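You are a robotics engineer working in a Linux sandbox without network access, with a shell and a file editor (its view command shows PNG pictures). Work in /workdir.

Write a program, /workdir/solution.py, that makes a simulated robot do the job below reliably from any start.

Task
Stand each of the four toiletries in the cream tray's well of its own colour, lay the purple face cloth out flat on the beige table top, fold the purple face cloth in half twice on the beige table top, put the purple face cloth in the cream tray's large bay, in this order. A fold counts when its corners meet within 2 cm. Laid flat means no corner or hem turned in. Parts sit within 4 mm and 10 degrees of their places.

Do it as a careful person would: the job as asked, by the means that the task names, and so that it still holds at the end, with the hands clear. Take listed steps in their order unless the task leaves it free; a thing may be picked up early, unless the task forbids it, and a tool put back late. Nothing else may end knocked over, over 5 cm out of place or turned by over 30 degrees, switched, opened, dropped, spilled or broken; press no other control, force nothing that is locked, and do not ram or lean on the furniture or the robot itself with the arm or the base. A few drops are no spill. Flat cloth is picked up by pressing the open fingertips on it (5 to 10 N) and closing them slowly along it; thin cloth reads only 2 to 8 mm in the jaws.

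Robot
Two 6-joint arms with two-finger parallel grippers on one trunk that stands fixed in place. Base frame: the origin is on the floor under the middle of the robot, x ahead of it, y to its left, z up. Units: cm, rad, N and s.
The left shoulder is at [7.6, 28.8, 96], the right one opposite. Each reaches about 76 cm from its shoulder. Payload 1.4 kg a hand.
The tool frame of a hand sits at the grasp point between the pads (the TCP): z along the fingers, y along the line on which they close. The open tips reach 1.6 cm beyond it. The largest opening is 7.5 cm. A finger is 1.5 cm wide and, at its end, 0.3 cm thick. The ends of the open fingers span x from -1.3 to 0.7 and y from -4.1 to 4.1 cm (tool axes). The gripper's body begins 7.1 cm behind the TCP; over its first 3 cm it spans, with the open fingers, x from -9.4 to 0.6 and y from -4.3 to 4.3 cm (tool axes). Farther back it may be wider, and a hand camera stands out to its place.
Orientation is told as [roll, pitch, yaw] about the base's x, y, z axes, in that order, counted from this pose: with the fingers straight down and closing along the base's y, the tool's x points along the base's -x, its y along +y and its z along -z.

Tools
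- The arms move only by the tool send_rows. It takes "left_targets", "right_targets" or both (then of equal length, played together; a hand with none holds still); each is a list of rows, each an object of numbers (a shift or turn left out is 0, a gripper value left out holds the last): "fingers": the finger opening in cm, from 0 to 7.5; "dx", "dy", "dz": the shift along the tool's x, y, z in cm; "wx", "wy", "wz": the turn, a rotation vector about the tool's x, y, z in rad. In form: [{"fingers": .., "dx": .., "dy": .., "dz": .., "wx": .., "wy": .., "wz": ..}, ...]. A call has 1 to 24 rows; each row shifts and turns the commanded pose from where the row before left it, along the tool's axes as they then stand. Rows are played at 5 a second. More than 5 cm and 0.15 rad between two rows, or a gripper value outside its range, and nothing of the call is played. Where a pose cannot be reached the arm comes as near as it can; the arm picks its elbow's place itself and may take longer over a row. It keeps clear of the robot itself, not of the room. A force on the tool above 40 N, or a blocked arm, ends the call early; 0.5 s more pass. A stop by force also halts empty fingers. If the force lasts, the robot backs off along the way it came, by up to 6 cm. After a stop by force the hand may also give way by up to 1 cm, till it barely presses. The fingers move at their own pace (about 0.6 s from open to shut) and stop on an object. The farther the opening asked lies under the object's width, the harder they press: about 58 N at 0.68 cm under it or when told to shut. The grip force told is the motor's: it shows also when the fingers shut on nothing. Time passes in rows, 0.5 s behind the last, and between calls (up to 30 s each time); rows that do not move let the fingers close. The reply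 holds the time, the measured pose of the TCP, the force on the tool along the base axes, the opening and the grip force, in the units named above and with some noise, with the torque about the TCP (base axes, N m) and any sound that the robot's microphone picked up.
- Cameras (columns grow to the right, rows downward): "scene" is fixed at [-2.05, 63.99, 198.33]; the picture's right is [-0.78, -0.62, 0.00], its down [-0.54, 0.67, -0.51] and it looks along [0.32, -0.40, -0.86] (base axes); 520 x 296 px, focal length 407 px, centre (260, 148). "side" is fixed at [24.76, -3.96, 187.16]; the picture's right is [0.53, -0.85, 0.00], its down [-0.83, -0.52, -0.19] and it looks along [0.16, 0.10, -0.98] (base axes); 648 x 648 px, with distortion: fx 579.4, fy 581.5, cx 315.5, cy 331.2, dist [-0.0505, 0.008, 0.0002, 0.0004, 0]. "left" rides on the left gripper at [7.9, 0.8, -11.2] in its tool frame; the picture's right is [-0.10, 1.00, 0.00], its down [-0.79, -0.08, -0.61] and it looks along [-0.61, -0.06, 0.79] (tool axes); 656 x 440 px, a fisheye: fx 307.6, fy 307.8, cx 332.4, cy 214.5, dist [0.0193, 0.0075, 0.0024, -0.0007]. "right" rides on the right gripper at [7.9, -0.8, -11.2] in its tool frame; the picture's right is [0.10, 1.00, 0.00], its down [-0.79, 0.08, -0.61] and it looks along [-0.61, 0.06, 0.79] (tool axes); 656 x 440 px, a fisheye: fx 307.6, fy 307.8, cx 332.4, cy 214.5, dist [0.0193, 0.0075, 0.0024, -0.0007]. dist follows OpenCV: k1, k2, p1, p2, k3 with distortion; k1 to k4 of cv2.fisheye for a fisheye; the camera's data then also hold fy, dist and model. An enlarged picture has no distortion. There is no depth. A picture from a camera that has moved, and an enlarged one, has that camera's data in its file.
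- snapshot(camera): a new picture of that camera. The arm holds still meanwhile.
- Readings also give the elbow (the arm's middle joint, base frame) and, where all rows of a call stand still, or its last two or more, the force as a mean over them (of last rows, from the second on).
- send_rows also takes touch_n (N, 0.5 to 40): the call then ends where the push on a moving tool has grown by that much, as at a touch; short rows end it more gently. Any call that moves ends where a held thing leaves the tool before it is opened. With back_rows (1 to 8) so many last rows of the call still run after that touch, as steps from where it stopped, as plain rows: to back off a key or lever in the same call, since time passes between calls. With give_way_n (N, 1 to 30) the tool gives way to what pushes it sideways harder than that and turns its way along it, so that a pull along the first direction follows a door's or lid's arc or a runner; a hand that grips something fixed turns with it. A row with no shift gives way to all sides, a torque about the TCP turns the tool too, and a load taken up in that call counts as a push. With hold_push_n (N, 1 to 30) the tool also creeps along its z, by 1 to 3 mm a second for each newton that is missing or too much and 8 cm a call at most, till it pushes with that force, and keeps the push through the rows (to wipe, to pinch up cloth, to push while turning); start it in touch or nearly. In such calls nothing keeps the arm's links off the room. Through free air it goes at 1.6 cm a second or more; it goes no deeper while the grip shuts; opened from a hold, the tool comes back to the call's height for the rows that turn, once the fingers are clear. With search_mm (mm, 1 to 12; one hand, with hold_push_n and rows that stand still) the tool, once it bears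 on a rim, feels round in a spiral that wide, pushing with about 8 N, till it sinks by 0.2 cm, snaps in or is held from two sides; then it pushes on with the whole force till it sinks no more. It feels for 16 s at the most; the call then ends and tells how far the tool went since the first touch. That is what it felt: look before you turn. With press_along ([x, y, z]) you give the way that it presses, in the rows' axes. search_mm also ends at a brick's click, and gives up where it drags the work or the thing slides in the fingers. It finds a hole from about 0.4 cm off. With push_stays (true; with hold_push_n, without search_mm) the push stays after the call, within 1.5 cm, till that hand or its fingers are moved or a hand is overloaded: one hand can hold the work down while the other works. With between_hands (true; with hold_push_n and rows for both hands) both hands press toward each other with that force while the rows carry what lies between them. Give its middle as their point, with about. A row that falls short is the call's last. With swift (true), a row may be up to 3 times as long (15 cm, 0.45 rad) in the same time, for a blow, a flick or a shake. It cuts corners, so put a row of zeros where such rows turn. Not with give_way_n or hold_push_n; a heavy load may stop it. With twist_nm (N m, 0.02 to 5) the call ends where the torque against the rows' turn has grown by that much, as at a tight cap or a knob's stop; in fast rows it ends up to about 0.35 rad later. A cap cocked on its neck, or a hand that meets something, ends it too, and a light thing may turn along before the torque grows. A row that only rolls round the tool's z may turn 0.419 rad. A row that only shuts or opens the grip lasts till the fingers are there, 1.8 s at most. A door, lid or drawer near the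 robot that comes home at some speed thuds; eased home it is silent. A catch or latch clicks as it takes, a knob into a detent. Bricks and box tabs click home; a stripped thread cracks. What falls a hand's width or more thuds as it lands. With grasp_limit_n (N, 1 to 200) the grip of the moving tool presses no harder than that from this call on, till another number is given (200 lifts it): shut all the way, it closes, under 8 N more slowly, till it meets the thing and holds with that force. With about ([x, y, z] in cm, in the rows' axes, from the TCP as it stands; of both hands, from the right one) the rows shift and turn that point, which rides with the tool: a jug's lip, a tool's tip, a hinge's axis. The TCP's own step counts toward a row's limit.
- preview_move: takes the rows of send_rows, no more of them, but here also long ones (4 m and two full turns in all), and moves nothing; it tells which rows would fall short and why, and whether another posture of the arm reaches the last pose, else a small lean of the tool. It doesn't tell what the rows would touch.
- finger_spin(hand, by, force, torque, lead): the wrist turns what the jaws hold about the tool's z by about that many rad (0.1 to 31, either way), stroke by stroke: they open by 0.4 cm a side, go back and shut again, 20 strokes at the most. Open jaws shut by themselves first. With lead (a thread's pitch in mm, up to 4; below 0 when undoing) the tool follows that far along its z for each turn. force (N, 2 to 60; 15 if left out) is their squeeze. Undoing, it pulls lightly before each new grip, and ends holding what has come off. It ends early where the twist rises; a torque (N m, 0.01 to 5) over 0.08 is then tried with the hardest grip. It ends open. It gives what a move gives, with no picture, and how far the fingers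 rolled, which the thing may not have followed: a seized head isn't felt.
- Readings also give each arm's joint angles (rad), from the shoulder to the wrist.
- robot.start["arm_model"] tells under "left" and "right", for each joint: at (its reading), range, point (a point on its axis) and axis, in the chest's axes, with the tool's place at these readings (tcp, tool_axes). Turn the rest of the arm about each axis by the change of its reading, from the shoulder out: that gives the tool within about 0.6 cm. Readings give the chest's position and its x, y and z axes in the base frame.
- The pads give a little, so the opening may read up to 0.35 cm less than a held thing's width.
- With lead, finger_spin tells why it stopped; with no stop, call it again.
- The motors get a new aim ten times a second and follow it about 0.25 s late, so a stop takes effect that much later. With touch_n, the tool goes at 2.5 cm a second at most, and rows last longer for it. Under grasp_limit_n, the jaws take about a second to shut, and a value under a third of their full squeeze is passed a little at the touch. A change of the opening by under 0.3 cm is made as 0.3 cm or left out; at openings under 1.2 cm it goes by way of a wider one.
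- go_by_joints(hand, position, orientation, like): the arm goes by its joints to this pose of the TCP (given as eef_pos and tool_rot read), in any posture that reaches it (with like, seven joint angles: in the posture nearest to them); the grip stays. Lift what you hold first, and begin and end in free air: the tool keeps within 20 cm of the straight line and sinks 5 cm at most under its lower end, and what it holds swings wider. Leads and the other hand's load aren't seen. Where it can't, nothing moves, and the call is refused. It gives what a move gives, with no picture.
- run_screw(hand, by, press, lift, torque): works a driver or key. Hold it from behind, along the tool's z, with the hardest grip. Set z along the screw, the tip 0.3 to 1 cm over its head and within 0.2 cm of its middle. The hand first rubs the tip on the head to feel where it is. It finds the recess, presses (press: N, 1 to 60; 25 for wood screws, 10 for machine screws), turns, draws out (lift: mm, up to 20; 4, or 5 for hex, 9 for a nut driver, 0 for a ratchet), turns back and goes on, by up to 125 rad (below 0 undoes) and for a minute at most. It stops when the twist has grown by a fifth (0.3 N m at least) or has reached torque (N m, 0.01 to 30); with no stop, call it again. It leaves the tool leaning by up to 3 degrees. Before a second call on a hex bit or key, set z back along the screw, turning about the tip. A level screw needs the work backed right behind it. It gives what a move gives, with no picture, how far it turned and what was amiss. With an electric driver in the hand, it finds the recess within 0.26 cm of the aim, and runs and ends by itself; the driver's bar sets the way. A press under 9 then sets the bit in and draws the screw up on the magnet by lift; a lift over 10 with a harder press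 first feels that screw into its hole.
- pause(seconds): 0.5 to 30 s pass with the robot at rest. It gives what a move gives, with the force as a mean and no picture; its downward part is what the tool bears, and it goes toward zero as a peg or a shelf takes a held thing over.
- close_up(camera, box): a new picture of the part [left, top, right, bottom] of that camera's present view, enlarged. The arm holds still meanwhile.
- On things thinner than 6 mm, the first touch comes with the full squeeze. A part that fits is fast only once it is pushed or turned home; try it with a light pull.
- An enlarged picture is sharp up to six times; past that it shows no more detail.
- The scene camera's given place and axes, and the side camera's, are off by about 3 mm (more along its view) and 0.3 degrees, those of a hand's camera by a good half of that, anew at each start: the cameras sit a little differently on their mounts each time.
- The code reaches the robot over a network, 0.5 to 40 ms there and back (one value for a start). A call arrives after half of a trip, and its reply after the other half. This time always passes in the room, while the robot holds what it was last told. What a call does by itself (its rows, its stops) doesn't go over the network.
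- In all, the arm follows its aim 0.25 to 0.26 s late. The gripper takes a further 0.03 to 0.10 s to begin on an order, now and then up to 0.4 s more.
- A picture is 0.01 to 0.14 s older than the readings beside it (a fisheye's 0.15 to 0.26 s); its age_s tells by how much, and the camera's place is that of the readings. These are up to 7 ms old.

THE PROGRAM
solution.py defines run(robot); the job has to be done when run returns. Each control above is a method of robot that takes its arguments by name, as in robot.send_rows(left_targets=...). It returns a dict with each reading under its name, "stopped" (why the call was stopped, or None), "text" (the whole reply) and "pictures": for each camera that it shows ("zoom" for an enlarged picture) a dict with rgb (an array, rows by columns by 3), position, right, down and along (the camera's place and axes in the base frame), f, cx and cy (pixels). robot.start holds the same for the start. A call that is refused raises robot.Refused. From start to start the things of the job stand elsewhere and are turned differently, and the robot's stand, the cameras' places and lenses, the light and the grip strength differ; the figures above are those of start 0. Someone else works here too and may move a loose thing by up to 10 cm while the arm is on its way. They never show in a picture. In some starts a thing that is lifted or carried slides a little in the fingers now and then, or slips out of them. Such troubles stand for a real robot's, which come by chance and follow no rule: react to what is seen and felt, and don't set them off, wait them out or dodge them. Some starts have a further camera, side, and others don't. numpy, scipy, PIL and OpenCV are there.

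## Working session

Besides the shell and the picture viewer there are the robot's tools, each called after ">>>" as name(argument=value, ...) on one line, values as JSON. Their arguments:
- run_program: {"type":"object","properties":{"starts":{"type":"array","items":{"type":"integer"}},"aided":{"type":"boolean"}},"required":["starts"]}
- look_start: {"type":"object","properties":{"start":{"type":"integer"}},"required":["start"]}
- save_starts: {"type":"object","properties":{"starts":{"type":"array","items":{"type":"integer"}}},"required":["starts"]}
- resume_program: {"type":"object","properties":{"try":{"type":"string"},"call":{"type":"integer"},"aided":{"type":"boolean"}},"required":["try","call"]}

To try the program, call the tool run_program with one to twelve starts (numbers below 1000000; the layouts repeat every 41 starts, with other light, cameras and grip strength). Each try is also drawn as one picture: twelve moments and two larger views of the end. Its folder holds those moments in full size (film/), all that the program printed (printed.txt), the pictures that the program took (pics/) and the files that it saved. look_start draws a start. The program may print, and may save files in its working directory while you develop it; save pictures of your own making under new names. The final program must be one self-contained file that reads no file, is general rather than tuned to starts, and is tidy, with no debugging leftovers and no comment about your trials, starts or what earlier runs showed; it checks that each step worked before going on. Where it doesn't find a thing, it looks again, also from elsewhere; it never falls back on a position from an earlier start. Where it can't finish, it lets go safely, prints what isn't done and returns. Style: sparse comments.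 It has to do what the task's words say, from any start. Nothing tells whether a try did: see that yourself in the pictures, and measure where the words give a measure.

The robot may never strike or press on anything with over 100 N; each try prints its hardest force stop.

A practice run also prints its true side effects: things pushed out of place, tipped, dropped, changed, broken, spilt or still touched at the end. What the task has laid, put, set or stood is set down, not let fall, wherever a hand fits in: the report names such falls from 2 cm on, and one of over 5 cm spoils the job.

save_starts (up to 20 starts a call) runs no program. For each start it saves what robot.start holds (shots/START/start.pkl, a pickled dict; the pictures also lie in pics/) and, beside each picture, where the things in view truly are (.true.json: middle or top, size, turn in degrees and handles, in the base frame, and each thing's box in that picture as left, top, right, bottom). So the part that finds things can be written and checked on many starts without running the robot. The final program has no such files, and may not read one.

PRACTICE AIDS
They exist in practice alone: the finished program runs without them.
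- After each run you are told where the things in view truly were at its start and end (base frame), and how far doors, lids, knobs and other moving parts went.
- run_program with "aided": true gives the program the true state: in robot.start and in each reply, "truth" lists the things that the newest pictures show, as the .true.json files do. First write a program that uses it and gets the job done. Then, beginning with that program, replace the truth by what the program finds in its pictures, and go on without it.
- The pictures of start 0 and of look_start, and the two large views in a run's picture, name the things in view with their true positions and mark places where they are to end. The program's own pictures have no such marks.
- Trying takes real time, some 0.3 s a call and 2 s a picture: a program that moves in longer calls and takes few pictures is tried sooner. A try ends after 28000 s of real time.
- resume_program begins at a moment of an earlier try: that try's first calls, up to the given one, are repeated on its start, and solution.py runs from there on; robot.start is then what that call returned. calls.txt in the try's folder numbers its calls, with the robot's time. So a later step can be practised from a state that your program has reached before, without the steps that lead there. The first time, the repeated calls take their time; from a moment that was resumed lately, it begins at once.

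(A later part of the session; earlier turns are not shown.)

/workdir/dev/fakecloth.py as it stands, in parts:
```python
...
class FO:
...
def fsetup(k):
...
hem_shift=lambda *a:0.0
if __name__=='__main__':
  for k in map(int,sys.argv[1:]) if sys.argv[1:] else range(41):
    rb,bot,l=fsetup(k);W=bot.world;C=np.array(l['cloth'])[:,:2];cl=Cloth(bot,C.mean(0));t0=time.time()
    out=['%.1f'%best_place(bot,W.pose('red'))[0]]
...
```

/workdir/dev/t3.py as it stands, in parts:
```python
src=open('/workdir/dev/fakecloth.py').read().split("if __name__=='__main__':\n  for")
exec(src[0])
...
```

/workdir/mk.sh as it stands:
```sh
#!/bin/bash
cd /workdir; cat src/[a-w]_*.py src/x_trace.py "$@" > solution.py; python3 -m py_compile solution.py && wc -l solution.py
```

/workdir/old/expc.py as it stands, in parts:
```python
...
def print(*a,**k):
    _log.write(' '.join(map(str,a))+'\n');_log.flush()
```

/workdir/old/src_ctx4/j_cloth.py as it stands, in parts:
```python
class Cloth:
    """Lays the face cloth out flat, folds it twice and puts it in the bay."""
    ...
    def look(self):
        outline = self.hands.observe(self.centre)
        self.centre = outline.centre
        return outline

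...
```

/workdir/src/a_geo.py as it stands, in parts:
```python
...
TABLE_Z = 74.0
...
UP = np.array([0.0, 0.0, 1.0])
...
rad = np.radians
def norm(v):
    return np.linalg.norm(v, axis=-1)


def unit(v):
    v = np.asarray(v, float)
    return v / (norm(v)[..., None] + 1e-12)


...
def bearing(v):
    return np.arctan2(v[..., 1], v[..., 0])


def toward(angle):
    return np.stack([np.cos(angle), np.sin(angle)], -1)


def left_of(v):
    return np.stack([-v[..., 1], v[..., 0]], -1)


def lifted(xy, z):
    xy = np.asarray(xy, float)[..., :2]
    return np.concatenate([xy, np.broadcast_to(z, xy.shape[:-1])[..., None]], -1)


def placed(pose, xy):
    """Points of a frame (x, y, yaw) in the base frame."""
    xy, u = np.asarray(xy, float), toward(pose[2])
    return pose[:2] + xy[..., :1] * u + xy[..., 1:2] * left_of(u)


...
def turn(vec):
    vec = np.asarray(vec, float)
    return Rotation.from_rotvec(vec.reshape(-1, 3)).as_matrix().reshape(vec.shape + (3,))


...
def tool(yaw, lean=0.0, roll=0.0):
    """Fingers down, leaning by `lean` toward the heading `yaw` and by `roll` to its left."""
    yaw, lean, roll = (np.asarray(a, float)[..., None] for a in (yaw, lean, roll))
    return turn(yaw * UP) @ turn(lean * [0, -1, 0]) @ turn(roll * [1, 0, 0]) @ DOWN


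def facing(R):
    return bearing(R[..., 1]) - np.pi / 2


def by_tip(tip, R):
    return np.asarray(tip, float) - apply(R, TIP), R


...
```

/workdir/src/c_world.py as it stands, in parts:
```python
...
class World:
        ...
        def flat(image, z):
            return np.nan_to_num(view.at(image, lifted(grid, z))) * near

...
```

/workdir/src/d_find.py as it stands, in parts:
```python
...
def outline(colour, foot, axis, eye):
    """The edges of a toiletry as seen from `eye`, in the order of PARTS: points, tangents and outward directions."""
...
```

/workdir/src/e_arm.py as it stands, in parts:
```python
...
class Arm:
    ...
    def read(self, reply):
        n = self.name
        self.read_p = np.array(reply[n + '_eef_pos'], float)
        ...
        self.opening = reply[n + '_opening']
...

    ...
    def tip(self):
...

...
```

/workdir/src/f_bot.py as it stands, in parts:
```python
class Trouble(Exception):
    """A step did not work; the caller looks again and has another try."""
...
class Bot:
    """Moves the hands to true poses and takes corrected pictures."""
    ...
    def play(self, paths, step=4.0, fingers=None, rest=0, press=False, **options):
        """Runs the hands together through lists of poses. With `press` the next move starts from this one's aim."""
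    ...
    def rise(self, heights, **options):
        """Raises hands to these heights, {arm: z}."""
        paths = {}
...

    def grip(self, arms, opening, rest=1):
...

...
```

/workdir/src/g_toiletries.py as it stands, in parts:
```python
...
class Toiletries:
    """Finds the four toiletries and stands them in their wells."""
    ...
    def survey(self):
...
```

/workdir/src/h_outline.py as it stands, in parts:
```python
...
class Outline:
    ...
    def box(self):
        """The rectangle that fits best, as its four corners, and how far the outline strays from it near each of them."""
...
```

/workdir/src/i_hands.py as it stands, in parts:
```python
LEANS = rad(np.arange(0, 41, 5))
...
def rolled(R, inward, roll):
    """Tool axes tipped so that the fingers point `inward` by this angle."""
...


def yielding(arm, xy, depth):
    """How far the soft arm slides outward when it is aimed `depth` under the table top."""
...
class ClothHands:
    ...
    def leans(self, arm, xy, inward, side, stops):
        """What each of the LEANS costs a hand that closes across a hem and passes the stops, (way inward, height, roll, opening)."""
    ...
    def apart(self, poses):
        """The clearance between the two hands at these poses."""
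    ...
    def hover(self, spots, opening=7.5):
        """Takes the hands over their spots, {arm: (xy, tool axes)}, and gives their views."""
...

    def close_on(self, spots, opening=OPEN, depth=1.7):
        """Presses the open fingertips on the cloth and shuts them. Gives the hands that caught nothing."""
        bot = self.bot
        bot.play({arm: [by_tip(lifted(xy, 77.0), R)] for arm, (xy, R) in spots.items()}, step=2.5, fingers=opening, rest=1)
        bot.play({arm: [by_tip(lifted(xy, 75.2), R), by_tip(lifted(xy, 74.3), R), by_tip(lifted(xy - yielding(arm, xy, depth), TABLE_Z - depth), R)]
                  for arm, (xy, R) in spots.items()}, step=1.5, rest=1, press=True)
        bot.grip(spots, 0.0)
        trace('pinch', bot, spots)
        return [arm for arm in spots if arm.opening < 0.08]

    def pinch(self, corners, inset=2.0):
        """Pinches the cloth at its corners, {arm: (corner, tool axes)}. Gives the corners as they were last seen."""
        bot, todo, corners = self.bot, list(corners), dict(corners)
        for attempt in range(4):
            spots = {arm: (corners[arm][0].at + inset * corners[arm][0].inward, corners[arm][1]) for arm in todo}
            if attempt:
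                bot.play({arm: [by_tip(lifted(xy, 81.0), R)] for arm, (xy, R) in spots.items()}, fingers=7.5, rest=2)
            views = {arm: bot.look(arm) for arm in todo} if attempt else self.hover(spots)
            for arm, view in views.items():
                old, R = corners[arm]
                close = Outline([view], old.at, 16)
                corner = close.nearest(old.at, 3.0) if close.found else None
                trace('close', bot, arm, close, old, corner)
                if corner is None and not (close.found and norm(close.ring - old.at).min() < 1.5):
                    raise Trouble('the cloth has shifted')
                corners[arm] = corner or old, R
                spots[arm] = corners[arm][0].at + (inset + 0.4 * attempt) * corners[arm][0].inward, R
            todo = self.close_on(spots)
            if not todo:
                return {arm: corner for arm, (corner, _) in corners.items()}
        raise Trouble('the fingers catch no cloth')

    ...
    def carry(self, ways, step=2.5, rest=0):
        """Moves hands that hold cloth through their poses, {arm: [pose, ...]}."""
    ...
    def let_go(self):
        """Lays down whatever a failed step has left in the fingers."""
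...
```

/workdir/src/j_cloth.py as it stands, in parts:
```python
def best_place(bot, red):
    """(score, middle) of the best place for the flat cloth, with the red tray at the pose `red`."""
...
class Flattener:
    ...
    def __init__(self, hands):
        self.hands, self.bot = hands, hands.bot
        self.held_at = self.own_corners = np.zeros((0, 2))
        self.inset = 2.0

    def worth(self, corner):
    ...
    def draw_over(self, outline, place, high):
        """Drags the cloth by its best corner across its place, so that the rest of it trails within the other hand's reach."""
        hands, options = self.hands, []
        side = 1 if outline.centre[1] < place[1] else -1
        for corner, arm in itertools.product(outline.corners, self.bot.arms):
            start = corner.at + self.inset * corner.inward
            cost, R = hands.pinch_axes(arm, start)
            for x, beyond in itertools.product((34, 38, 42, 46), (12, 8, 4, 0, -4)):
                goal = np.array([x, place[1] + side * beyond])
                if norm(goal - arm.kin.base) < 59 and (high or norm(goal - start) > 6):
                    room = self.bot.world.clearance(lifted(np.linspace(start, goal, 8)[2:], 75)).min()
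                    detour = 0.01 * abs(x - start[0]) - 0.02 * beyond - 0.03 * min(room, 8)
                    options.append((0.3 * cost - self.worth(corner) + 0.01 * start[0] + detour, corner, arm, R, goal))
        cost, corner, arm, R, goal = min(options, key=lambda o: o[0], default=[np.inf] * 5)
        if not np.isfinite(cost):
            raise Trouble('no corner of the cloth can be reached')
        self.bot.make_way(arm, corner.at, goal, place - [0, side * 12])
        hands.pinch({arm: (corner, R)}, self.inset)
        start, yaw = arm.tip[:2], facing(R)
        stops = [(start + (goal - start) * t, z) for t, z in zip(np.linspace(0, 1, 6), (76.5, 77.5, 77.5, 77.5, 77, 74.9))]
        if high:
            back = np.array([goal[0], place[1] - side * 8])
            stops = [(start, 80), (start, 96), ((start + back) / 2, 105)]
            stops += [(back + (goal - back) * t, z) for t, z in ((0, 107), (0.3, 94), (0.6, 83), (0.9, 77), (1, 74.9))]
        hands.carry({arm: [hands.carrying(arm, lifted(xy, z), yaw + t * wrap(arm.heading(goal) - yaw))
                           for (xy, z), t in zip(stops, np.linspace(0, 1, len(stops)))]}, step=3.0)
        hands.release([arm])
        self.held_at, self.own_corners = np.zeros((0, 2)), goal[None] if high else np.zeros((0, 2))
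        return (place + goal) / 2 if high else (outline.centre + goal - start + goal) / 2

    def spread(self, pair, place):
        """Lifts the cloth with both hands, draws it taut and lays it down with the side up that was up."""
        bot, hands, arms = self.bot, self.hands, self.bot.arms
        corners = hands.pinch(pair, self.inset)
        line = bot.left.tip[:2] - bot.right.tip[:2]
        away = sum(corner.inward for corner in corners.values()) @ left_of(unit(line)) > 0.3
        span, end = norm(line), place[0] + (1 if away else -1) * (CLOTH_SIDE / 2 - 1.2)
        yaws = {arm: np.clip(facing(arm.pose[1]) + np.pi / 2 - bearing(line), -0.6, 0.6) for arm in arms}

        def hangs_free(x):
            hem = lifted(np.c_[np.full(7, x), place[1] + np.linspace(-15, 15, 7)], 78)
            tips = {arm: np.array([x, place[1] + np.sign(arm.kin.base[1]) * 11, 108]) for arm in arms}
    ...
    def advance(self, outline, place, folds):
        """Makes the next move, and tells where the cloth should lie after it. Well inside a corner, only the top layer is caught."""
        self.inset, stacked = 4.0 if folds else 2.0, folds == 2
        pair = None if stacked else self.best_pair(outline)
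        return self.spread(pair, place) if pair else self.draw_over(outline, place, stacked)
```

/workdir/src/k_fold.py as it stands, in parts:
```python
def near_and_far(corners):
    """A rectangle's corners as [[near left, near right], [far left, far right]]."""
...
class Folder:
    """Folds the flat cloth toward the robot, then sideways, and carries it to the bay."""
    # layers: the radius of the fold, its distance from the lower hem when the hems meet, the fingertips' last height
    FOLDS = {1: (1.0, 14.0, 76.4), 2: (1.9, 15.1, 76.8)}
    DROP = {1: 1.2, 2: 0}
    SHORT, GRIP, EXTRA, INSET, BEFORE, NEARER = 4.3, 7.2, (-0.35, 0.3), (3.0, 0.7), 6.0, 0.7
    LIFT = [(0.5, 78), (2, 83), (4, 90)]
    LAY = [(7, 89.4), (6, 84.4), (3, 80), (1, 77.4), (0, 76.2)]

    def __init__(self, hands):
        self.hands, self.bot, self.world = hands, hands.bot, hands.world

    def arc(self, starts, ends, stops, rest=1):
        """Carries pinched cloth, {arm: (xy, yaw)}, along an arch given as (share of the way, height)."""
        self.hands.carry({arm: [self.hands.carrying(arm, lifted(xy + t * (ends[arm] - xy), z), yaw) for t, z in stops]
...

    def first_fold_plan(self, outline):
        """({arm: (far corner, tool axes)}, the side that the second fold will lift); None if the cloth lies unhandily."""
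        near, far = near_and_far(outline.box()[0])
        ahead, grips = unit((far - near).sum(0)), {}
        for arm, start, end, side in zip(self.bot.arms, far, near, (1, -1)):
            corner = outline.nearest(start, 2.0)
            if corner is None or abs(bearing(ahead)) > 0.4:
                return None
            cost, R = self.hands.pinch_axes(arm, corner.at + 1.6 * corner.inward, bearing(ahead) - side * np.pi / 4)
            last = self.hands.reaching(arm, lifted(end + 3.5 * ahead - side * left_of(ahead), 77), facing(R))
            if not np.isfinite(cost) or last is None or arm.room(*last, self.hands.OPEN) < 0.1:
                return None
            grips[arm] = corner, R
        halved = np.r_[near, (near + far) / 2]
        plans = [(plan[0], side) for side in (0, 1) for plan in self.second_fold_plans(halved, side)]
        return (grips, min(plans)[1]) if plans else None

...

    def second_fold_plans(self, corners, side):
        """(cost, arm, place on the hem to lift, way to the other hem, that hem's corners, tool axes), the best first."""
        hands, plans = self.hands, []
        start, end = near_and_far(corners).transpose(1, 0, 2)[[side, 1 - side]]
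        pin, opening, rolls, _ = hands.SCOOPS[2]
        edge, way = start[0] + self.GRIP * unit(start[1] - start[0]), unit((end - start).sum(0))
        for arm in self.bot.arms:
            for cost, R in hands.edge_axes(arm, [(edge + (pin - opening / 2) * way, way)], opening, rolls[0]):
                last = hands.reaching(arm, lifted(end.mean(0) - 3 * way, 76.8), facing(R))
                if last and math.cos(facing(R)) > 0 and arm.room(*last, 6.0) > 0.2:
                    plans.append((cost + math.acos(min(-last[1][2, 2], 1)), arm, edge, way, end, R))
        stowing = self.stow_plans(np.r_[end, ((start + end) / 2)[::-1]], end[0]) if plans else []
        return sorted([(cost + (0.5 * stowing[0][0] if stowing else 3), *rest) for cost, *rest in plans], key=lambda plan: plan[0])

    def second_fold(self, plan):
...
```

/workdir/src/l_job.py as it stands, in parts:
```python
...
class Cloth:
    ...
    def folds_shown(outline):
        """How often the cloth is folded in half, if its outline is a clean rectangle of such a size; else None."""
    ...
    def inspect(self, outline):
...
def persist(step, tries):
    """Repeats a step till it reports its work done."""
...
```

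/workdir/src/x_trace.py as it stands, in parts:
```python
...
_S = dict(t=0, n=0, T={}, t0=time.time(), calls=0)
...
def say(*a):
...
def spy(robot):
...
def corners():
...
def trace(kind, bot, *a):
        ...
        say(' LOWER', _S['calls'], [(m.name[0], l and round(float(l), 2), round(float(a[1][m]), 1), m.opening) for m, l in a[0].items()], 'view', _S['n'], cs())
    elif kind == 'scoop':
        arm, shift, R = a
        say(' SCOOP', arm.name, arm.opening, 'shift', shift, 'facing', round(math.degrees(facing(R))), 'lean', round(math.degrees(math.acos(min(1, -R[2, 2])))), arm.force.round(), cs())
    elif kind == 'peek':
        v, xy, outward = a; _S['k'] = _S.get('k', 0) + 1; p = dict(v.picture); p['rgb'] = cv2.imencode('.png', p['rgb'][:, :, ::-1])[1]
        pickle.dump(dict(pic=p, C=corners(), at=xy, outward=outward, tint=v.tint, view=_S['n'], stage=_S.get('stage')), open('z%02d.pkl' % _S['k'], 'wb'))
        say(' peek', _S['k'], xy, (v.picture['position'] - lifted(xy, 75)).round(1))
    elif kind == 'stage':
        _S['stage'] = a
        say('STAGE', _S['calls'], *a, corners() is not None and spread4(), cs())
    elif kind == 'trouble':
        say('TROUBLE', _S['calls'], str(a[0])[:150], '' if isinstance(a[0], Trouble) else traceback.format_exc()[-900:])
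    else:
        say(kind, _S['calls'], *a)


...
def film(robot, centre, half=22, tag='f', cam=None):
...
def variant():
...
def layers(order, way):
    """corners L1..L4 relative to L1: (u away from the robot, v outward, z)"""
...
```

```bash
cd /workdir && python3 - <<'E'
import re
p='src/k_fold.py';s=open(p).read()
a=s.index('    def first_fold_plan');b=s.index('    def second_fold_plans')
new='''    def first_fold_plan(self, outline, place):
        """({arm: (place to pinch, tool axes)}, the way across the fold, the fold's last pose); None if the cloth lies unhandily."""
        hands, (near, far) = self.hands, near_and_far(outline.box()[0])
        middles = (near + far) / 2
        ahead, half = -left_of(unit(middles[0] - middles[1])), norm(middles[0] - middles[1]) / 2 - self.INSET
        for x in (45.5, 44.0, 42.5):
            end, options = np.array([x, place[1], 0.0]), []
            for arm, outward, offset in zip(self.bot.arms, (1, -1), self.OFFSET):
                xy = middles.mean(0) + outward * half * left_of(ahead) + offset * ahead
                options.append([])
                for side in (1, -1):
                    cost = hands.leans(arm, xy, ahead, side, [(0, 74.5, 0, self.WIDE), (0, 81, 0, self.WIDE)])
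                    cost += hands.leans(arm, placed(end, [0, outward * half]), toward(end[2]), side, [(s, z, 0, self.WIDE) for s, z in self.HANG[::2]])
                    options[-1] += [(c, xy, tool(bearing(ahead) + side * np.pi / 2, lean)) for c, lean in zip(cost, LEANS) if np.isfinite(c)]
            for pair in sorted(itertools.product(*options), key=lambda pair: pair[0][0] + pair[1][0]):
                spots = {arm: option[1:] for arm, option in zip(self.bot.arms, pair)}
                if hands.apart({arm: by_tip(lifted(xy, 75), R) for arm, (xy, R) in spots.items()}) > 4.0:
                    return spots, ahead, end
        return None

    def first_fold(self, spots, ahead, end):
        """Lifts the cloth by the middles of two hems, so that it hangs double, and lays it down so."""
        bot, hands = self.bot, self.hands
        hands.hover(spots)
        trace('mid', bot, spots, ahead)
        if hands.close_on(spots, self.WIDE):
            raise Trouble('the fingers catch no cloth')
        trace('mid', bot, spots, ahead)
        start = np.r_[(bot.left.tip + bot.right.tip)[:2] / 2, bearing(bot.left.tip - bot.right.tip) - np.pi / 2]
        half = norm(bot.left.tip - bot.right.tip) / 2 + 0.2

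        def through(stops):
            return {arm: [by_tip(lifted(placed(pose, [s, outward * half]), z), rolled(turn((pose[2] - start[2]) * UP) @ spots[arm][1], -toward(pose[2]), roll))
                          for pose, s, z, roll in stops] for arm, outward in zip(bot.arms, (1, -1))}

        hands.carry(through([(start, 0, 78, 0), (start, 0, 89.5, 0), (end, *self.HANG[0], 0)]), rest=3)
        trace('film', bot, end)
        hands.carry(through([(end, s, z, self.ROLL * k / 4) for k, (s, z) in enumerate(self.HANG)][1:]), 2.0, rest=1)
        trace('film', bot, end)
        bot.grip(bot.arms, 5.0)
        bot.rise({arm: arm.pose[0][2] + 7 for arm in bot.arms}, step=2.5)
        return placed(end, [[-14, 14.7], [-14, -14.7]])

'''
s=s[:a]+new+s[b:]
s=s.replace("    SHORT, GRIP, EXTRA, INSET, BEFORE, NEARER = 4.3, 7.2, (-0.35, 0.3), (3.0, 0.7), 6.0, 0.7\n","    GRIP, BEFORE, NEARER = 7.2, 6.0, 0.7\n    INSET, WIDE, OFFSET, ROLL = 2.3, 3.5, (0, 0), 0.0\n    HANG = [(-18, 89.5), (-12.5, 84.5), (-7, 79.7), (-2, 76.7), (0, 76.0)]\n")
open(p,'w').write(s)
p='src/i_hands.py';s=open(p).read()
s=s.replace('''    def close_on(self, spots, opening=OPEN, depth=1.7):
        """Presses the open fingertips on the cloth and shuts them. Gives the hands that caught nothing."""
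        bot = self.bot
''','''    def close_on(self, spots, opening=OPEN, lightly=0.0):
        """Presses the open fingertips on the cloth and shuts them. Gives the hands that caught nothing."""
        bot = self.bot
        depths = {arm: min(1.7, 1.7 * (norm(xy - arm.kin.base) / 45) ** 2 - lightly) if lightly else 1.7 for arm, (xy, _) in spots.items()}
''')
s=s.replace('''by_tip(lifted(xy, 75.2), R), by_tip(lifted(xy, 74.3), R), by_tip(lifted(xy - yielding(arm, xy, depth), TABLE_Z - depth), R)]''','''by_tip(lifted(xy, 75.2), R), by_tip(lifted(xy, 74.3), R), by_tip(lifted(xy - yielding(arm, xy, depths[arm]), TABLE_Z - depths[arm]), R)]''')
s=s.replace('''    def pinch(self, corners, inset=2.0):''','''    def pinch(self, corners, inset=2.0, lightly=0.0):''')
s=s.replace('''            todo = self.close_on(spots)
''','''            todo = self.close_on(spots, lightly=lightly)
            if lightly and attempt < 2:
                todo += [arm for arm in spots if arm.opening > 0.53]
''')
s=s.replace('''            if attempt:
                bot.play({arm: [by_tip(lifted(xy, 81.0), R)]''','''            if attempt:
                bot.grip(todo, self.OPEN)
                bot.play({arm: [by_tip(lifted(xy, 81.0), R)]''')
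open(p,'w').write(s)
p='src/j_cloth.py';s=open(p).read()
s=s.replace("hands.pinch({arm: (corner, R)}, self.inset)","hands.pinch({arm: (corner, R)}, self.inset, self.lightly)").replace("hands.pinch(pair, self.inset)","hands.pinch(pair, self.inset, self.lightly)")
s=s.replace("        self.inset = 2.0\n","        self.inset, self.lightly = 2.0, 0.0\n").replace("self.inset, stacked = 4.0 if folds else 2.0, folds == 2","self.inset, self.lightly, stacked = 4.0 if folds else 2.0, 0.5 * folds, folds == 2")
open(p,'w').write(s)
p='src/x_trace.py';s=open(p).read()
s=s.replace('''    elif kind == 'stage':''','''    elif kind == 'mid':
        spots, ahead = a; c = corners()[:, :2]
        if min(m.opening for m in spots) > 2:
            q = near_and_far(c); _S['idx'] = np.array([[norm(c - p).argmin() for p in pair] for pair in q]); _S['mids'] = q.mean(0)
        say(' MID', [(m.name[0], 'aim', round(float((xy - mid) @ ahead), 2), 'tip', round(float((m.tip[:2] - mid) @ ahead), 2), round(float((m.tip[:2] - mid) @ left_of(ahead)), 1), m.opening) for (m, (xy, R)), mid in zip(spots.items(), _S['mids'])], 'sides', norm(c[_S['idx'][0]] - c[_S['idx'][1]]), 'z', corners()[_S['idx'].ravel(), 2], 'view', _S['n'])
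    elif kind == 'film':
        if _S.get('filming'):
            film(bot.robot, a[0][:2] - [8, 0], 20, cam='scene')
    elif kind == 'stage':''')
s+='''

def fold1():
    """top corner minus bottom corner, left and right: (u away from the robot, v to the left, z)"""
    c = corners(); top, bottom = c[_S['idx'][0]], c[_S['idx'][1]]
    v = unit((bottom[0] - bottom[1])[:2]); d = (top - bottom)[:, :2]
    return np.c_[d @ -left_of(v), d @ v, top[:, 2], bottom[:, 2]].round(1).tolist(), 'hems', norm((top[0] - top[1])[:2]).round(1), norm((bottom[0] - bottom[1])[:2]).round(1), 'idx', _S['idx'].ravel()


def fold2(side):
    """side: the lifted one (0 left); L1..L4"""
    (t0, t1), (b0, b1) = _S['idx'] if side == 0 else _S['idx'][:, ::-1]
    return layers((b1, t1, t0, b0), np.array([0, -1.0 if side == 0 else 1.0]))
'''
open(p,'w').write(s)
E
cat > src/y_lab.py <<'E'


def run(robot):
    spy(robot); k = variant()
    bot = Bot(robot); job = Toiletries(bot)
    persist(lambda: job.survey() or True, 2)
    cloth = Cloth(bot, np.median(job.cloth, 0)); hands, folder, flat = cloth.hands, cloth.folder, cloth.flattener
    V = [[(3.5, 0, 0), (4.5, 0, 0), (3.5, 0.6, 0)], [(4.5, 0, 0), (3.5, 0, 25), (3.5, -0.6, 0)], [(3.5, 0, 25), (3.5, 0, 0), (4.5, 0.6, 0)],
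         [(4.5, 0, 25), (4.5, -0.6, 0), (3.5, 0, 0)], [(3.5, 0.6, 25), (4.5, 0, 25), (4.5, 0, 0)], [(3.5, -0.6, 25), (3.5, 0, 0), (3.5, 0, 25)]][k % 6]
    folds = 0
    place = best_place(bot, bot.world.pose('red'))[1]
    for _ in range(14):
        try:
            hands.let_go()
            if not folds: o = cloth.look()
            shown = cloth.folds_shown(o); trace('stage', bot, folds, shown)
            if shown == 0:
                folder.WIDE, off, roll = V[0]; folder.OFFSET, folder.ROLL = (off, off), rad(roll)
                plan = folder.first_fold_plan(o, place)
                say('PLAN', plan is not None)
                if plan:
                    _S['filming'] = len(V) == 3
                    cloth.open_corners = folder.first_fold(*plan); cloth.centre = plan[2][:2] - [7, 0]; folds = 1
                    o = cloth.look(); v = V.pop(0)
                    say('F1', _S['calls'], v, *fold1()); _S['stage'] = (1, 1)
                    cloth.inspect(o)
                    if not V:
                        plans = sorted([(p[0], side, p) for side in (0, 1) for p in folder.second_fold_plans(o.box()[0], side)], key=lambda p: p[0])
                        cloth.open_corners = folder.second_fold(plans[0][2]); cloth.centre = (o.centre + plans[0][2][4].mean(0)) / 2
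                        o = cloth.look(); cloth.folds_shown(o)
                        say('F2', _S['calls'], plans[0][1], *fold2(plans[0][1])); _S['stage'] = (2, 2)
                        cloth.inspect(o)
                        break
                    continue
            layered = 1 if (folds or shown == 1) else 0
            if folds: flat.own_corners, folds = cloth.open_corners, 0
            cloth.centre = flat.advance(o, place, layered)
        except Exception as e:
            trace('trouble', None, e); folds = 0
            if not V: break
        if _S['t'] > 380: break
    print(_S['t'], _S['calls'], round(time.time() - _S['t0']))
E
./mk.sh src/y_lab.py; rm -rf view/lock*
cat > dev/t9.py <<'E'
exec(open('/workdir/dev/fakecloth.py').read().split("\nif __name__=='__main__':\n  for k")[0])
for k in map(int,sys.argv[1:]) if sys.argv[1:] else range(41):
    rb,bot,l=fsetup(k);W=bot.world;cl=Cloth(bot,None);sq=np.array([[-1,-1],[1,-1],[1,1],[-1,1]]);t0=time.time()
    red=W.pose('red')
    for c,o in zip(('blue','orange','pink','green'),((4,4),(-4,4),(-4,-4),(4,-4))): W.loose[c]=lifted(placed(red,o),74.4),UP
    room,p=best_place(bot,W.pose('red'));cl.folder.ROLL=rad(25)
    plan=cl.folder.first_fold_plan(FO(sq*14.75+p),p);t1=time.time()-t0
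    out=plan and [(round(np.degrees(facing(R))),round(np.degrees(np.arccos(min(1,-R[2,2]))))) for _,R in plan[0].values()]+[plan[2]]
    try:
        if plan:cl.folder.first_fold(*plan)
    except Exception as e:out.append(repr(e))
    print(k,'%.1f'%room,p,out,'%.1fs'%t1,flush=True)
E
export OMP_NUM_THREADS=1; python3 dev/t9.py 6 10 11 13 28 35 36 12 16 17
```

```text
2550 solution.py
6 1.3 [44.5  0. ] [(-90, 0), (90, 0), array([45.5,  0. ,  0. ]), "AssertionError(('left', array([46.2 , 13.32, 77.42]), array(-1.)))"] 0.1s
10 1.0 [42.5 -0.5] [(-90, 0), (90, 0), array([45.5, -0.5,  0. ]), "AssertionError(('left', array([46.2 , 12.8 , 77.42]), array(-1.)))"] 0.1s
11 1.2 [44.5  2.5] [(-90, 0), (90, 0), array([45.5,  2.5,  0. ]), "AssertionError(('left', array([46.2 , 15.82, 77.41]), array(-1.)))"] 0.1s
13 0.4 [44.5 -6. ] [(-90, 0), (90, 0), array([45.5, -6. ,  0. ]), "AssertionError(('left', array([46.2 ,  7.32, 77.44]), array(-1.)))"] 0.1s
28 1.1 [44.5 -8. ] [(-90, 0), (-270, 0), array([45.5, -8. ,  0. ]), "AssertionError(('left', array([46.2 ,  5.32, 77.45]), array(-1.)))"] 0.1s
35 1.3 [44.5  5. ] [(-90, 0), (90, 0), array([45.5,  5. ,  0. ]), "AssertionError(('left', array([46.21, 18.33, 77.58]), array(-0.11)))"] 0.1s
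36 1.1 [44.5 -6. ] [(-90, 0), (90, 0), array([45.5, -6. ,  0. ]), "AssertionError(('left', array([46.2 ,  7.32, 77.44]), array(-1.)))"] 0.1s
12 0.9 [42.5 12.5] [(-90, 0), (90, 10), array([45.5, 12.5,  0. ]), "AssertionError(('right', array([46.18, -1.07, 77.4 ]), array(-1.)))"] 0.1s
16 -2.3 [42.5 18. ] [(-270, 0), (-270, 25), array([45.5, 18. ,  0. ]), "AssertionError(('right', array([46.11,  4.06, 77.25]), array(-1.)))"] 0.1s
17 -2.4 [42.5 16. ] [(-90, 0), (-270, 20), array([45.5, 16. ,  0. ]), "AssertionError(('right', array([46.14,  2.18, 77.3 ]), array(-1.)))"] 0.1s
```

```bash
cd /workdir && python3 - <<'E'
p='src/k_fold.py';s=open(p).read()
s=s.replace("rolled(turn((pose[2] - start[2]) * UP) @ spots[arm][1], -toward(pose[2]), roll))","turn((pose[2] - start[2]) * UP) @ spots[arm][1])")
s=s.replace("for pose, s, z, roll in stops]","for pose, s, z in stops]").replace("[(start, 0, 78, 0), (start, 0, 89.5, 0), (end, *self.HANG[0], 0)]","[(start, 0, 78), (start, 0, 89.5), (end, *self.HANG[0])]")
s=s.replace("[(end, s, z, self.ROLL * k / 4) for k, (s, z) in enumerate(self.HANG)][1:]","[(end, *stop) for stop in self.HANG[1:]]")
s=s.replace("INSET, WIDE, OFFSET, ROLL = 2.3, 3.5, (0, 0), 0.0","INSET, WIDE, OFFSET = 2.3, 3.5, (0, 0)")
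open(p,'w').write(s)
p='src/y_lab.py';s=open(p).read()
a=s.index('    V = [');b=s.index('    folds = 0')
s=s[:a]+'''    V = [[(3.5, 0, 76), (4.5, 0, 76), (3.5, 0.6, 76)], [(4.5, 0, 76), (3.5, 0, 77), (3.5, -0.6, 76)], [(3.5, 0, 77), (3.5, 0, 76), (4.5, 0.6, 76)],
         [(4.5, 0, 77), (4.5, -0.6, 76), (3.5, 0, 76)], [(3.5, 0.6, 76), (4.5, 0, 77), (4.5, 0, 76)], [(3.5, -0.6, 76), (3.5, 0, 76), (3.5, 0, 77)]][k % 6]
'''+s[b:]
s=s.replace("folder.WIDE, off, roll = V[0]; folder.OFFSET, folder.ROLL = (off, off), rad(roll)","folder.WIDE, off, z = V[0]; folder.OFFSET = (off, off); folder.HANG[-2:] = [(-2, z + 0.7), (0, z)]")
open(p,'w').write(s)
E
./mk.sh src/y_lab.py; export OMP_NUM_THREADS=1; python3 dev/t9.py 6 10 11 13 28 35 36 12 16 17; python3 -m pyflakes solution.py 2>/dev/null | head
```

```text
2550 solution.py
6 1.3 [44.5  0. ] [(-90, 0), (90, 0), array([45.5,  0. ,  0. ])] 0.1s
10 1.0 [42.5 -0.5] [(-90, 0), (90, 0), array([45.5, -0.5,  0. ])] 0.1s
11 1.2 [44.5  2.5] [(-90, 0), (90, 0), array([45.5,  2.5,  0. ])] 0.1s
13 0.4 [44.5 -6. ] [(-90, 0), (90, 0), array([45.5, -6. ,  0. ])] 0.1s
28 1.1 [44.5 -8. ] [(-90, 0), (-270, 0), array([45.5, -8. ,  0. ])] 0.1s
35 1.3 [44.5  5. ] [(-90, 0), (90, 0), array([45.5,  5. ,  0. ])] 0.1s
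36 1.1 [44.5 -6. ] [(-90, 0), (90, 0), array([45.5, -6. ,  0. ])] 0.1s
12 0.9 [42.5 12.5] [(-90, 0), (90, 10), array([45.5, 12.5,  0. ])] 0.1s
16 -2.3 [42.5 18. ] [(-270, 0), (-270, 25), array([45.5, 18. ,  0. ])] 0.3s
17 -2.4 [42.5 16. ] [(-90, 0), (-270, 20), array([45.5, 16. ,  0. ])] 0.1s
```

>>> run_program(starts=[47,10,11,13,35,36], aided=true)

```text
start 47: the program ran to its end; ended at 415 s after 243 calls; force stops 0; side effects: none; picture: runs/043_start47/film.png
truly, at the start (base frame, cm): cream shower kit tray middle [43.0, 37.5, 75.7], turned -79.0 degrees; shower gel bottle middle [40.8, -32.5, 79.8], turned -90.0 degrees; shampoo bottle middle [40.9, -24.5, 79.3], turned -90.0 degrees; hand cream jar middle [32.9, -24.4, 76.9], turned -90.0 degrees; deodorant stick middle [32.8, -32.4, 78.1], turned -90.0 degrees; purple face cloth middle [61.6, -26.5, 75.9], its own corners [[61.2, -25.7, 74.2], [68.8, -16.4, 74.3], [60.4, -35.8, 74.3], [46.8, -27.6, 74.4]], 36% lying open; beige table top top [59.5, 18.0, 74.0], turned -90.0 degrees; cream tray's large bay top [42.2, 41.7, 74.4], turned -79.0 degrees; red toiletry tray middle [36.9, -28.5, 74.6], turned -90.0 degrees; glass cleaner spray middle [42.8, -59.0, 99.0], turned -6.0 degrees; glass cleaner trigger middle [39.4, -58.6, 108.2], turned to -0.0 degrees (shut 0.0, open 20.0); sanitiser spray middle [55.8, -58.1, 99.0], turned -5.0 degrees; sanitiser trigger middle [52.4, -57.8, 108.2], turned to -0.0 degrees (shut 0.0, open 20.0)
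truly, at the end (base frame, cm): cream shower kit tray middle [43.0, 37.5, 75.7], turned -79.0 degrees; shower gel bottle middle [40.8, -32.5, 79.8], turned -90.0 degrees; shampoo bottle middle [40.9, -24.5, 79.3], turned -90.0 degrees; hand cream jar middle [32.9, -24.4, 76.9], turned -90.0 degrees; deodorant stick middle [32.8, -32.4, 78.1], turned -90.0 degrees; purple face cloth middle [33.7, -1.2, 74.8], its own corners [[48.6, 5.2, 74.7], [35.0, -20.5, 75.8], [42.5, -5.1, 74.3], [26.3, 13.4, 74.6]], 59% lying open; beige table top top [59.5, 18.0, 74.0], turned -90.0 degrees; cream tray's large bay top [42.2, 41.7, 74.4], turned -79.0 degrees; red toiletry tray middle [36.9, -28.5, 74.6], turned -90.0 degrees
truly, parts that move: glass cleaner trigger turns from 0 (shut) to 20 (open) degrees: -0 at the start, -0 to -0 on the way, -0 at the end; sanitiser trigger turns from 0 (shut) to 20 (open) degrees: -0 at the start, -0 to -0 on the way, -0 at the end; bathroom cleaner trigger turns from 0 (shut) to 20 (open) degrees: -0 at the start, -0 to -0 on the way, -0 at the end; descaler trigger turns from 0 (shut) to 20 (open) degrees: -0 at the start, -0 to -0 on the way, -0 at the end; degreaser trigger turns from 0 (shut) to 20 (open) degrees: -0 at the start, -0 to -0 on the way, -0 at the end
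414.6 243 1359

start 10: the program ran to its end; ended at 437 s after 264 calls; force stops 0; side effects: none; picture: runs/043_start10/film.png
truly, at the start (base frame, cm): cream shower kit tray middle [42.9, 34.6, 75.7], turned -81.0 degrees; shower gel bottle middle [38.7, -31.9, 79.8], turned -73.0 degrees; shampoo bottle middle [36.4, -24.3, 79.3], turned -73.0 degrees; hand cream jar middle [28.7, -26.6, 76.9], turned -73.0 degrees; deodorant stick middle [31.0, -34.3, 78.1], turned -73.0 degrees; purple face cloth middle [59.4, -23.6, 75.9], its own corners [[60.0, -22.0, 74.3], [72.5, -20.6, 74.3], [53.2, -33.4, 74.3], [46.2, -14.2, 74.4]], 40% lying open; beige table top top [59.5, 18.0, 74.0], turned -90.0 degrees; cream tray's large bay top [42.3, 38.9, 74.4], turned -81.0 degrees; red toiletry tray middle [33.7, -29.3, 74.6], turned -73.0 degrees
truly, at the end (base frame, cm): cream shower kit tray middle [42.9, 34.6, 75.7], turned -81.0 degrees; shower gel bottle middle [38.7, -31.9, 79.8], turned -73.0 degrees; shampoo bottle middle [36.4, -24.3, 79.3], turned -73.0 degrees; hand cream jar middle [28.7, -26.6, 76.9], turned -73.0 degrees; deodorant stick middle [31.0, -34.3, 78.1], turned -73.0 degrees; purple face cloth middle [51.3, -0.6, 74.7], its own corners [[44.2, 14.1, 74.6], [44.5, -15.5, 74.3], [47.4, -15.7, 75.2], [43.5, 13.3, 75.7]], 51% lying open; beige table top top [59.5, 18.0, 74.0], turned -90.0 degrees; cream tray's large bay top [42.3, 38.9, 74.4], turned -81.0 degrees; leaflet middle [75.3, 24.0, 87.3], turned -98.0 degrees; red toiletry tray middle [33.7, -29.3, 74.6], turned -73.0 degrees
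truly, parts that move: glass cleaner trigger turns from 0 (shut) to 20 (open) degrees: -0 at the start, -0 to -0 on the way, -0 at the end; sanitiser trigger turns from 0 (shut) to 20 (open) degrees: -0 at the start, -0 to -0 on the way, -0 at the end; descaler trigger turns from 0 (shut) to 20 (open) degrees: -0 at the start, -0 to -0 on the way, -0 at the end; degreaser trigger turns from 0 (shut) to 20 (open) degrees: -0 at the start, -0 to -0 on the way, -0 at the end; bathroom cleaner trigger turns from 0 (shut) to 20 (open) degrees: -0 at the start, -0 to -0 on the way, -0 at the end
436.6 264 1525

start 11: the program ran to its end; ended at 389 s after 231 calls; force stops 0; side effects: none; picture: runs/043_start11/film.png
truly, at the start (base frame, cm): cream shower kit tray middle [48.0, 39.6, 75.7], turned 6.0 degrees; shower gel bottle middle [39.3, -31.5, 79.8], turned -101.0 degrees; shampoo bottle middle [40.9, -23.6, 79.3], turned -101.0 degrees; hand cream jar middle [33.1, -22.1, 76.9], turned -101.0 degrees; deodorant stick middle [31.5, -29.9, 78.1], turned -101.0 degrees; purple face cloth middle [64.1, -28.3, 75.8], its own corners [[64.4, -27.1, 74.2], [75.4, -22.6, 74.3], [61.1, -39.6, 73.5], [48.7, -23.3, 74.4]], 38% lying open; beige table top top [64.5, 23.0, 74.0], turned -90.0 degrees; cream tray's large bay top [43.7, 39.2, 74.4], turned 6.0 degrees; red toiletry tray middle [36.2, -26.8, 74.6], turned -101.0 degrees; glass cleaner trigger middle [44.4, -53.6, 108.2], turned to -0.0 degrees (shut 0.0, open 20.0); glass cleaner spray middle [47.8, -54.0, 99.0], turned -6.0 degrees
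truly, at the end (base frame, cm): cream shower kit tray middle [52.5, 22.5, 75.7], turned -41.0 degrees; shower gel bottle middle [39.3, -31.5, 79.8], turned -101.0 degrees; shampoo bottle middle [40.9, -23.7, 79.3], turned -101.0 degrees; hand cream jar middle [33.6, -22.8, 76.9], turned -100.0 degrees; deodorant stick middle [31.5, -29.9, 78.1], turned -101.0 degrees; purple face cloth middle [55.0, 2.4, 76.7], its own corners [[42.6, -8.1, 74.3], [61.2, -10.5, 74.3], [51.0, 13.2, 77.5], [57.4, 5.6, 75.7]], 38% lying open; beige table top top [64.5, 23.0, 74.0], turned -90.0 degrees; cream tray's large bay top [49.3, 25.3, 74.4], turned -41.0 degrees; red toiletry tray middle [36.2, -26.8, 74.6], turned -101.0 degrees; leaflet middle [90.2, 31.6, 87.3], turned -72.0 degrees; sanitiser spray middle [60.8, -53.1, 99.0], turned -5.0 degrees
truly, parts that move: glass cleaner trigger turns from 0 (shut) to 20 (open) degrees: -0 at the start, -0 to -0 on the way, -0 at the end; sanitiser trigger turns from 0 (shut) to 20 (open) degrees: -0 at the start, -0 to -0 on the way, -0 at the end; descaler trigger turns from 0 (shut) to 20 (open) degrees: -0 at the start, -0 to -0 on the way, -0 at the end; bathroom cleaner trigger turns from 0 (shut) to 20 (open) degrees: -0 at the start, -0 to -0 on the way, -0 at the end; degreaser trigger turns from 0 (shut) to 20 (open) degrees: -0 at the start, -0 to -0 on the way, -0 at the end
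389.4 231 1274

start 13: the program ran to its end; ended at 381 s after 236 calls; force stops 1, the hardest at 40 N; side effects: none; picture: runs/043_start13/film.png
truly, at the start (base frame, cm): cream shower kit tray middle [46.7, 30.0, 75.7], turned -74.0 degrees; shower gel bottle middle [39.4, -37.4, 79.8], turned -97.0 degrees; shampoo bottle middle [40.4, -29.4, 79.3], turned -97.0 degrees; hand cream jar middle [32.5, -28.5, 76.9], turned -97.0 degrees; deodorant stick middle [31.5, -36.4, 78.1], turned -97.0 degrees; purple face cloth middle [66.8, -27.0, 75.7], its own corners [[66.6, -25.2, 74.3], [76.5, -19.3, 74.3], [59.3, -32.9, 74.3], [51.4, -24.8, 74.4]], 40% lying open; beige table top top [64.5, 13.0, 74.0], turned -90.0 degrees; cream tray's large bay top [45.6, 34.2, 74.4], turned -74.0 degrees; glass cleaner trigger middle [44.4, -63.6, 108.2], turned to -0.0 degrees (shut 0.0, open 20.0); glass cleaner spray middle [47.8, -64.0, 99.0], turned -6.0 degrees; red toiletry tray middle [35.9, -32.9, 74.6], turned -97.0 degrees; descaler trigger middle [45.1, -74.2, 108.2], turned to -0.0 degrees (shut 0.0, open 20.0); descaler spray middle [48.4, -73.5, 99.0], turned 13.0 degrees; sanitiser trigger middle [57.4, -62.8, 108.2], turned to -0.0 degrees (shut 0.0, open 20.0); sanitiser spray middle [60.8, -63.1, 99.0], turned -5.0 degrees; degreaser trigger middle [58.0, -72.6, 108.2], turned to -0.0 degrees (shut 0.0, open 20.0)
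truly, at the end (base frame, cm): cream shower kit tray middle [46.7, 30.0, 75.7], turned -74.0 degrees; shower gel bottle middle [39.4, -37.4, 79.8], turned -97.0 degrees; shampoo bottle middle [40.4, -29.4, 79.3], turned -97.0 degrees; hand cream jar middle [32.5, -28.5, 76.9], turned -97.0 degrees; deodorant stick middle [31.5, -36.4, 78.1], turned -97.0 degrees; purple face cloth middle [52.9, -5.8, 74.7], its own corners [[46.2, 8.2, 75.7], [48.5, 10.3, 74.4], [43.7, -19.0, 74.6], [46.9, -21.1, 74.7]], 52% lying open; beige table top top [64.5, 13.0, 74.0], turned -90.0 degrees; cream tray's large bay top [45.6, 34.2, 74.4], turned -74.0 degrees; leaflet middle [81.9, 13.4, 87.3], turned -85.0 degrees; red toiletry tray middle [35.9, -32.9, 74.6], turned -97.0 degrees
truly, parts that move: glass cleaner trigger turns from 0 (shut) to 20 (open) degrees: -0 at the start, -0 to -0 on the way, -0 at the end; descaler trigger turns from 0 (shut) to 20 (open) degrees: -0 at the start, -0 to -0 on the way, -0 at the end; sanitiser trigger turns from 0 (shut) to 20 (open) degrees: -0 at the start, -0 to -0 on the way, -0 at the end; degreaser trigger turns from 0 (shut) to 20 (open) degrees: -0 at the start, -0 to -0 on the way, -0 at the end; bathroom cleaner trigger turns from 0 (shut) to 20 (open) degrees: -0 at the start, -0 to -0 on the way, -0 at the end
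381.1 236 1227

start 35: the program ran to its end; ended at 436 s after 250 calls; force stops 0; side effects: none; picture: runs/043_start35/film.png
truly, at the start (base frame, cm): cream shower kit tray middle [39.2, 40.5, 75.7], turned -92.0 degrees; shower gel bottle middle [36.5, -30.9, 79.8], turned -109.0 degrees; shampoo bottle middle [39.0, -23.3, 79.3], turned -109.0 degrees; hand cream jar middle [31.4, -20.8, 76.9], turned -109.0 degrees; deodorant stick middle [28.9, -28.3, 78.1], turned -109.0 degrees; purple face cloth middle [58.8, -30.9, 75.8], its own corners [[58.9, -29.1, 74.3], [70.1, -24.6, 74.3], [53.0, -39.1, 74.3], [43.4, -26.6, 74.4]], 40% lying open; beige table top top [59.5, 18.0, 74.0], turned -90.0 degrees; cream tray's large bay top [39.4, 44.8, 74.4], turned -92.0 degrees; red toiletry tray middle [34.0, -25.8, 74.6], turned -109.0 degrees; glass cleaner spray middle [42.8, -59.0, 99.0], turned -6.0 degrees
truly, at the end (base frame, cm): cream shower kit tray middle [39.2, 40.5, 75.7], turned -92.0 degrees; shower gel bottle middle [36.5, -30.9, 79.8], turned -109.0 degrees; shampoo bottle middle [39.0, -23.3, 79.3], turned -109.0 degrees; hand cream jar middle [31.4, -20.8, 76.9], turned -109.0 degrees; deodorant stick middle [28.9, -28.3, 78.1], turned -109.0 degrees; purple face cloth middle [39.8, -1.9, 75.3], its own corners [[34.3, -7.5, 77.4], [34.3, -9.0, 74.3], [32.4, -9.0, 74.3], [32.1, -10.0, 75.6]], 27% lying open; beige table top top [59.5, 18.0, 74.0], turned -90.0 degrees; cream tray's large bay top [39.4, 44.8, 74.4], turned -92.0 degrees; red toiletry tray middle [34.0, -25.8, 74.6], turned -109.0 degrees; glass cleaner trigger middle [39.4, -58.6, 108.2], turned to -0.0 degrees (shut 0.0, open 20.0); glass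 cleaner spray middle [42.8, -59.0, 99.0], turned -6.0 degrees; descaler spray middle [43.4, -68.5, 99.0], turned 13.0 degrees; sanitiser trigger middle [52.4, -57.8, 108.2], turned to -0.0 degrees (shut 0.0, open 20.0); sanitiser spray middle [55.8, -58.1, 99.0], turned -5.0 degrees; degreaser trigger middle [53.0, -67.6, 108.2], turned to -0.0 degrees (shut 0.0, open 20.0); toilet gel bottle middle [44.7, -78.9, 97.4], turned 15.0 degrees
truly, parts that move: sanitiser trigger turns from 0 (shut) to 20 (open) degrees: -0 at the start, -0 to -0 on the way, -0 at the end; glass cleaner trigger turns from 0 (shut) to 20 (open) degrees: -0 at the start, -0 to -0 on the way, -0 at the end; descaler trigger turns from 0 (shut) to 20 (open) degrees: -0 at the start, -0 to -0 on the way, -0 at the end; degreaser trigger turns from 0 (shut) to 20 (open) degrees: -0 at the start, -0 to -0 on the way, -0 at the end; bathroom cleaner trigger turns from 0 (shut) to 20 (open) degrees: -0 at the start, -0 to -0 on the way, -0 at the end
435.4 250 1361

start 36: the program ran to its end; ended at 406 s after 230 calls; force stops 0; side effects: kit cloth is still touched; picture: runs/043_start36/film.png
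truly, at the start (base frame, cm): cream shower kit tray middle [47.5, 30.4, 75.7], turned -80.0 degrees; shower gel bottle middle [39.9, -38.0, 79.8], turned -88.0 degrees; shampoo bottle middle [39.6, -30.0, 79.3], turned -88.0 degrees; hand cream jar middle [31.6, -30.3, 76.9], turned -88.0 degrees; deodorant stick middle [31.9, -38.3, 78.1], turned -88.0 degrees; purple face cloth middle [64.8, -29.3, 76.0], its own corners [[65.9, -29.3, 74.2], [76.8, -26.3, 74.4], [60.2, -38.4, 74.3], [51.2, -22.5, 74.5]], 33% lying open; beige table top top [64.5, 13.0, 74.0], turned -90.0 degrees; cream tray's large bay top [46.8, 34.6, 74.4], turned -80.0 degrees; red toiletry tray middle [35.7, -34.2, 74.6], turned -88.0 degrees; glass cleaner spray middle [47.8, -64.0, 99.0], turned -6.0 degrees; sanitiser trigger middle [57.4, -62.8, 108.2], turned to -0.0 degrees (shut 0.0, open 20.0); sanitiser spray middle [60.8, -63.1, 99.0], turned -5.0 degrees
truly, at the end (base frame, cm): cream shower kit tray middle [47.5, 30.4, 75.7], turned -80.0 degrees; shower gel bottle middle [39.9, -38.0, 79.8], turned -88.0 degrees; shampoo bottle middle [39.6, -30.0, 79.3], turned -88.0 degrees; hand cream jar middle [31.6, -30.3, 76.9], turned -88.0 degrees; deodorant stick middle [31.9, -38.3, 78.1], turned -88.0 degrees; purple face cloth middle [38.7, -6.5, 74.7], its own corners [[33.4, -20.1, 75.8], [28.8, 5.8, 75.4], [29.2, 5.3, 74.8], [34.5, -21.5, 74.8]], 45% lying open; beige table top top [64.5, 13.0, 74.0], turned -90.0 degrees; cream tray's large bay top [46.8, 34.6, 74.4], turned -80.0 degrees; red toiletry tray middle [35.7, -34.2, 74.6], turned -88.0 degrees
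truly, parts that move: sanitiser trigger turns from 0 (shut) to 20 (open) degrees: -0 at the start, -0 to -0 on the way, -0 at the end; glass cleaner trigger turns from 0 (shut) to 20 (open) degrees: -0 at the start, -0 to -0 on the way, -0 at the end; bathroom cleaner trigger turns from 0 (shut) to 20 (open) degrees: -0 at the start, -0 to -0 on the way, -0 at the end; descaler trigger turns from 0 (shut) to 20 (open) degrees: -0 at the start, -0 to -0 on the way, -0 at the end
406.1 230 1358
```

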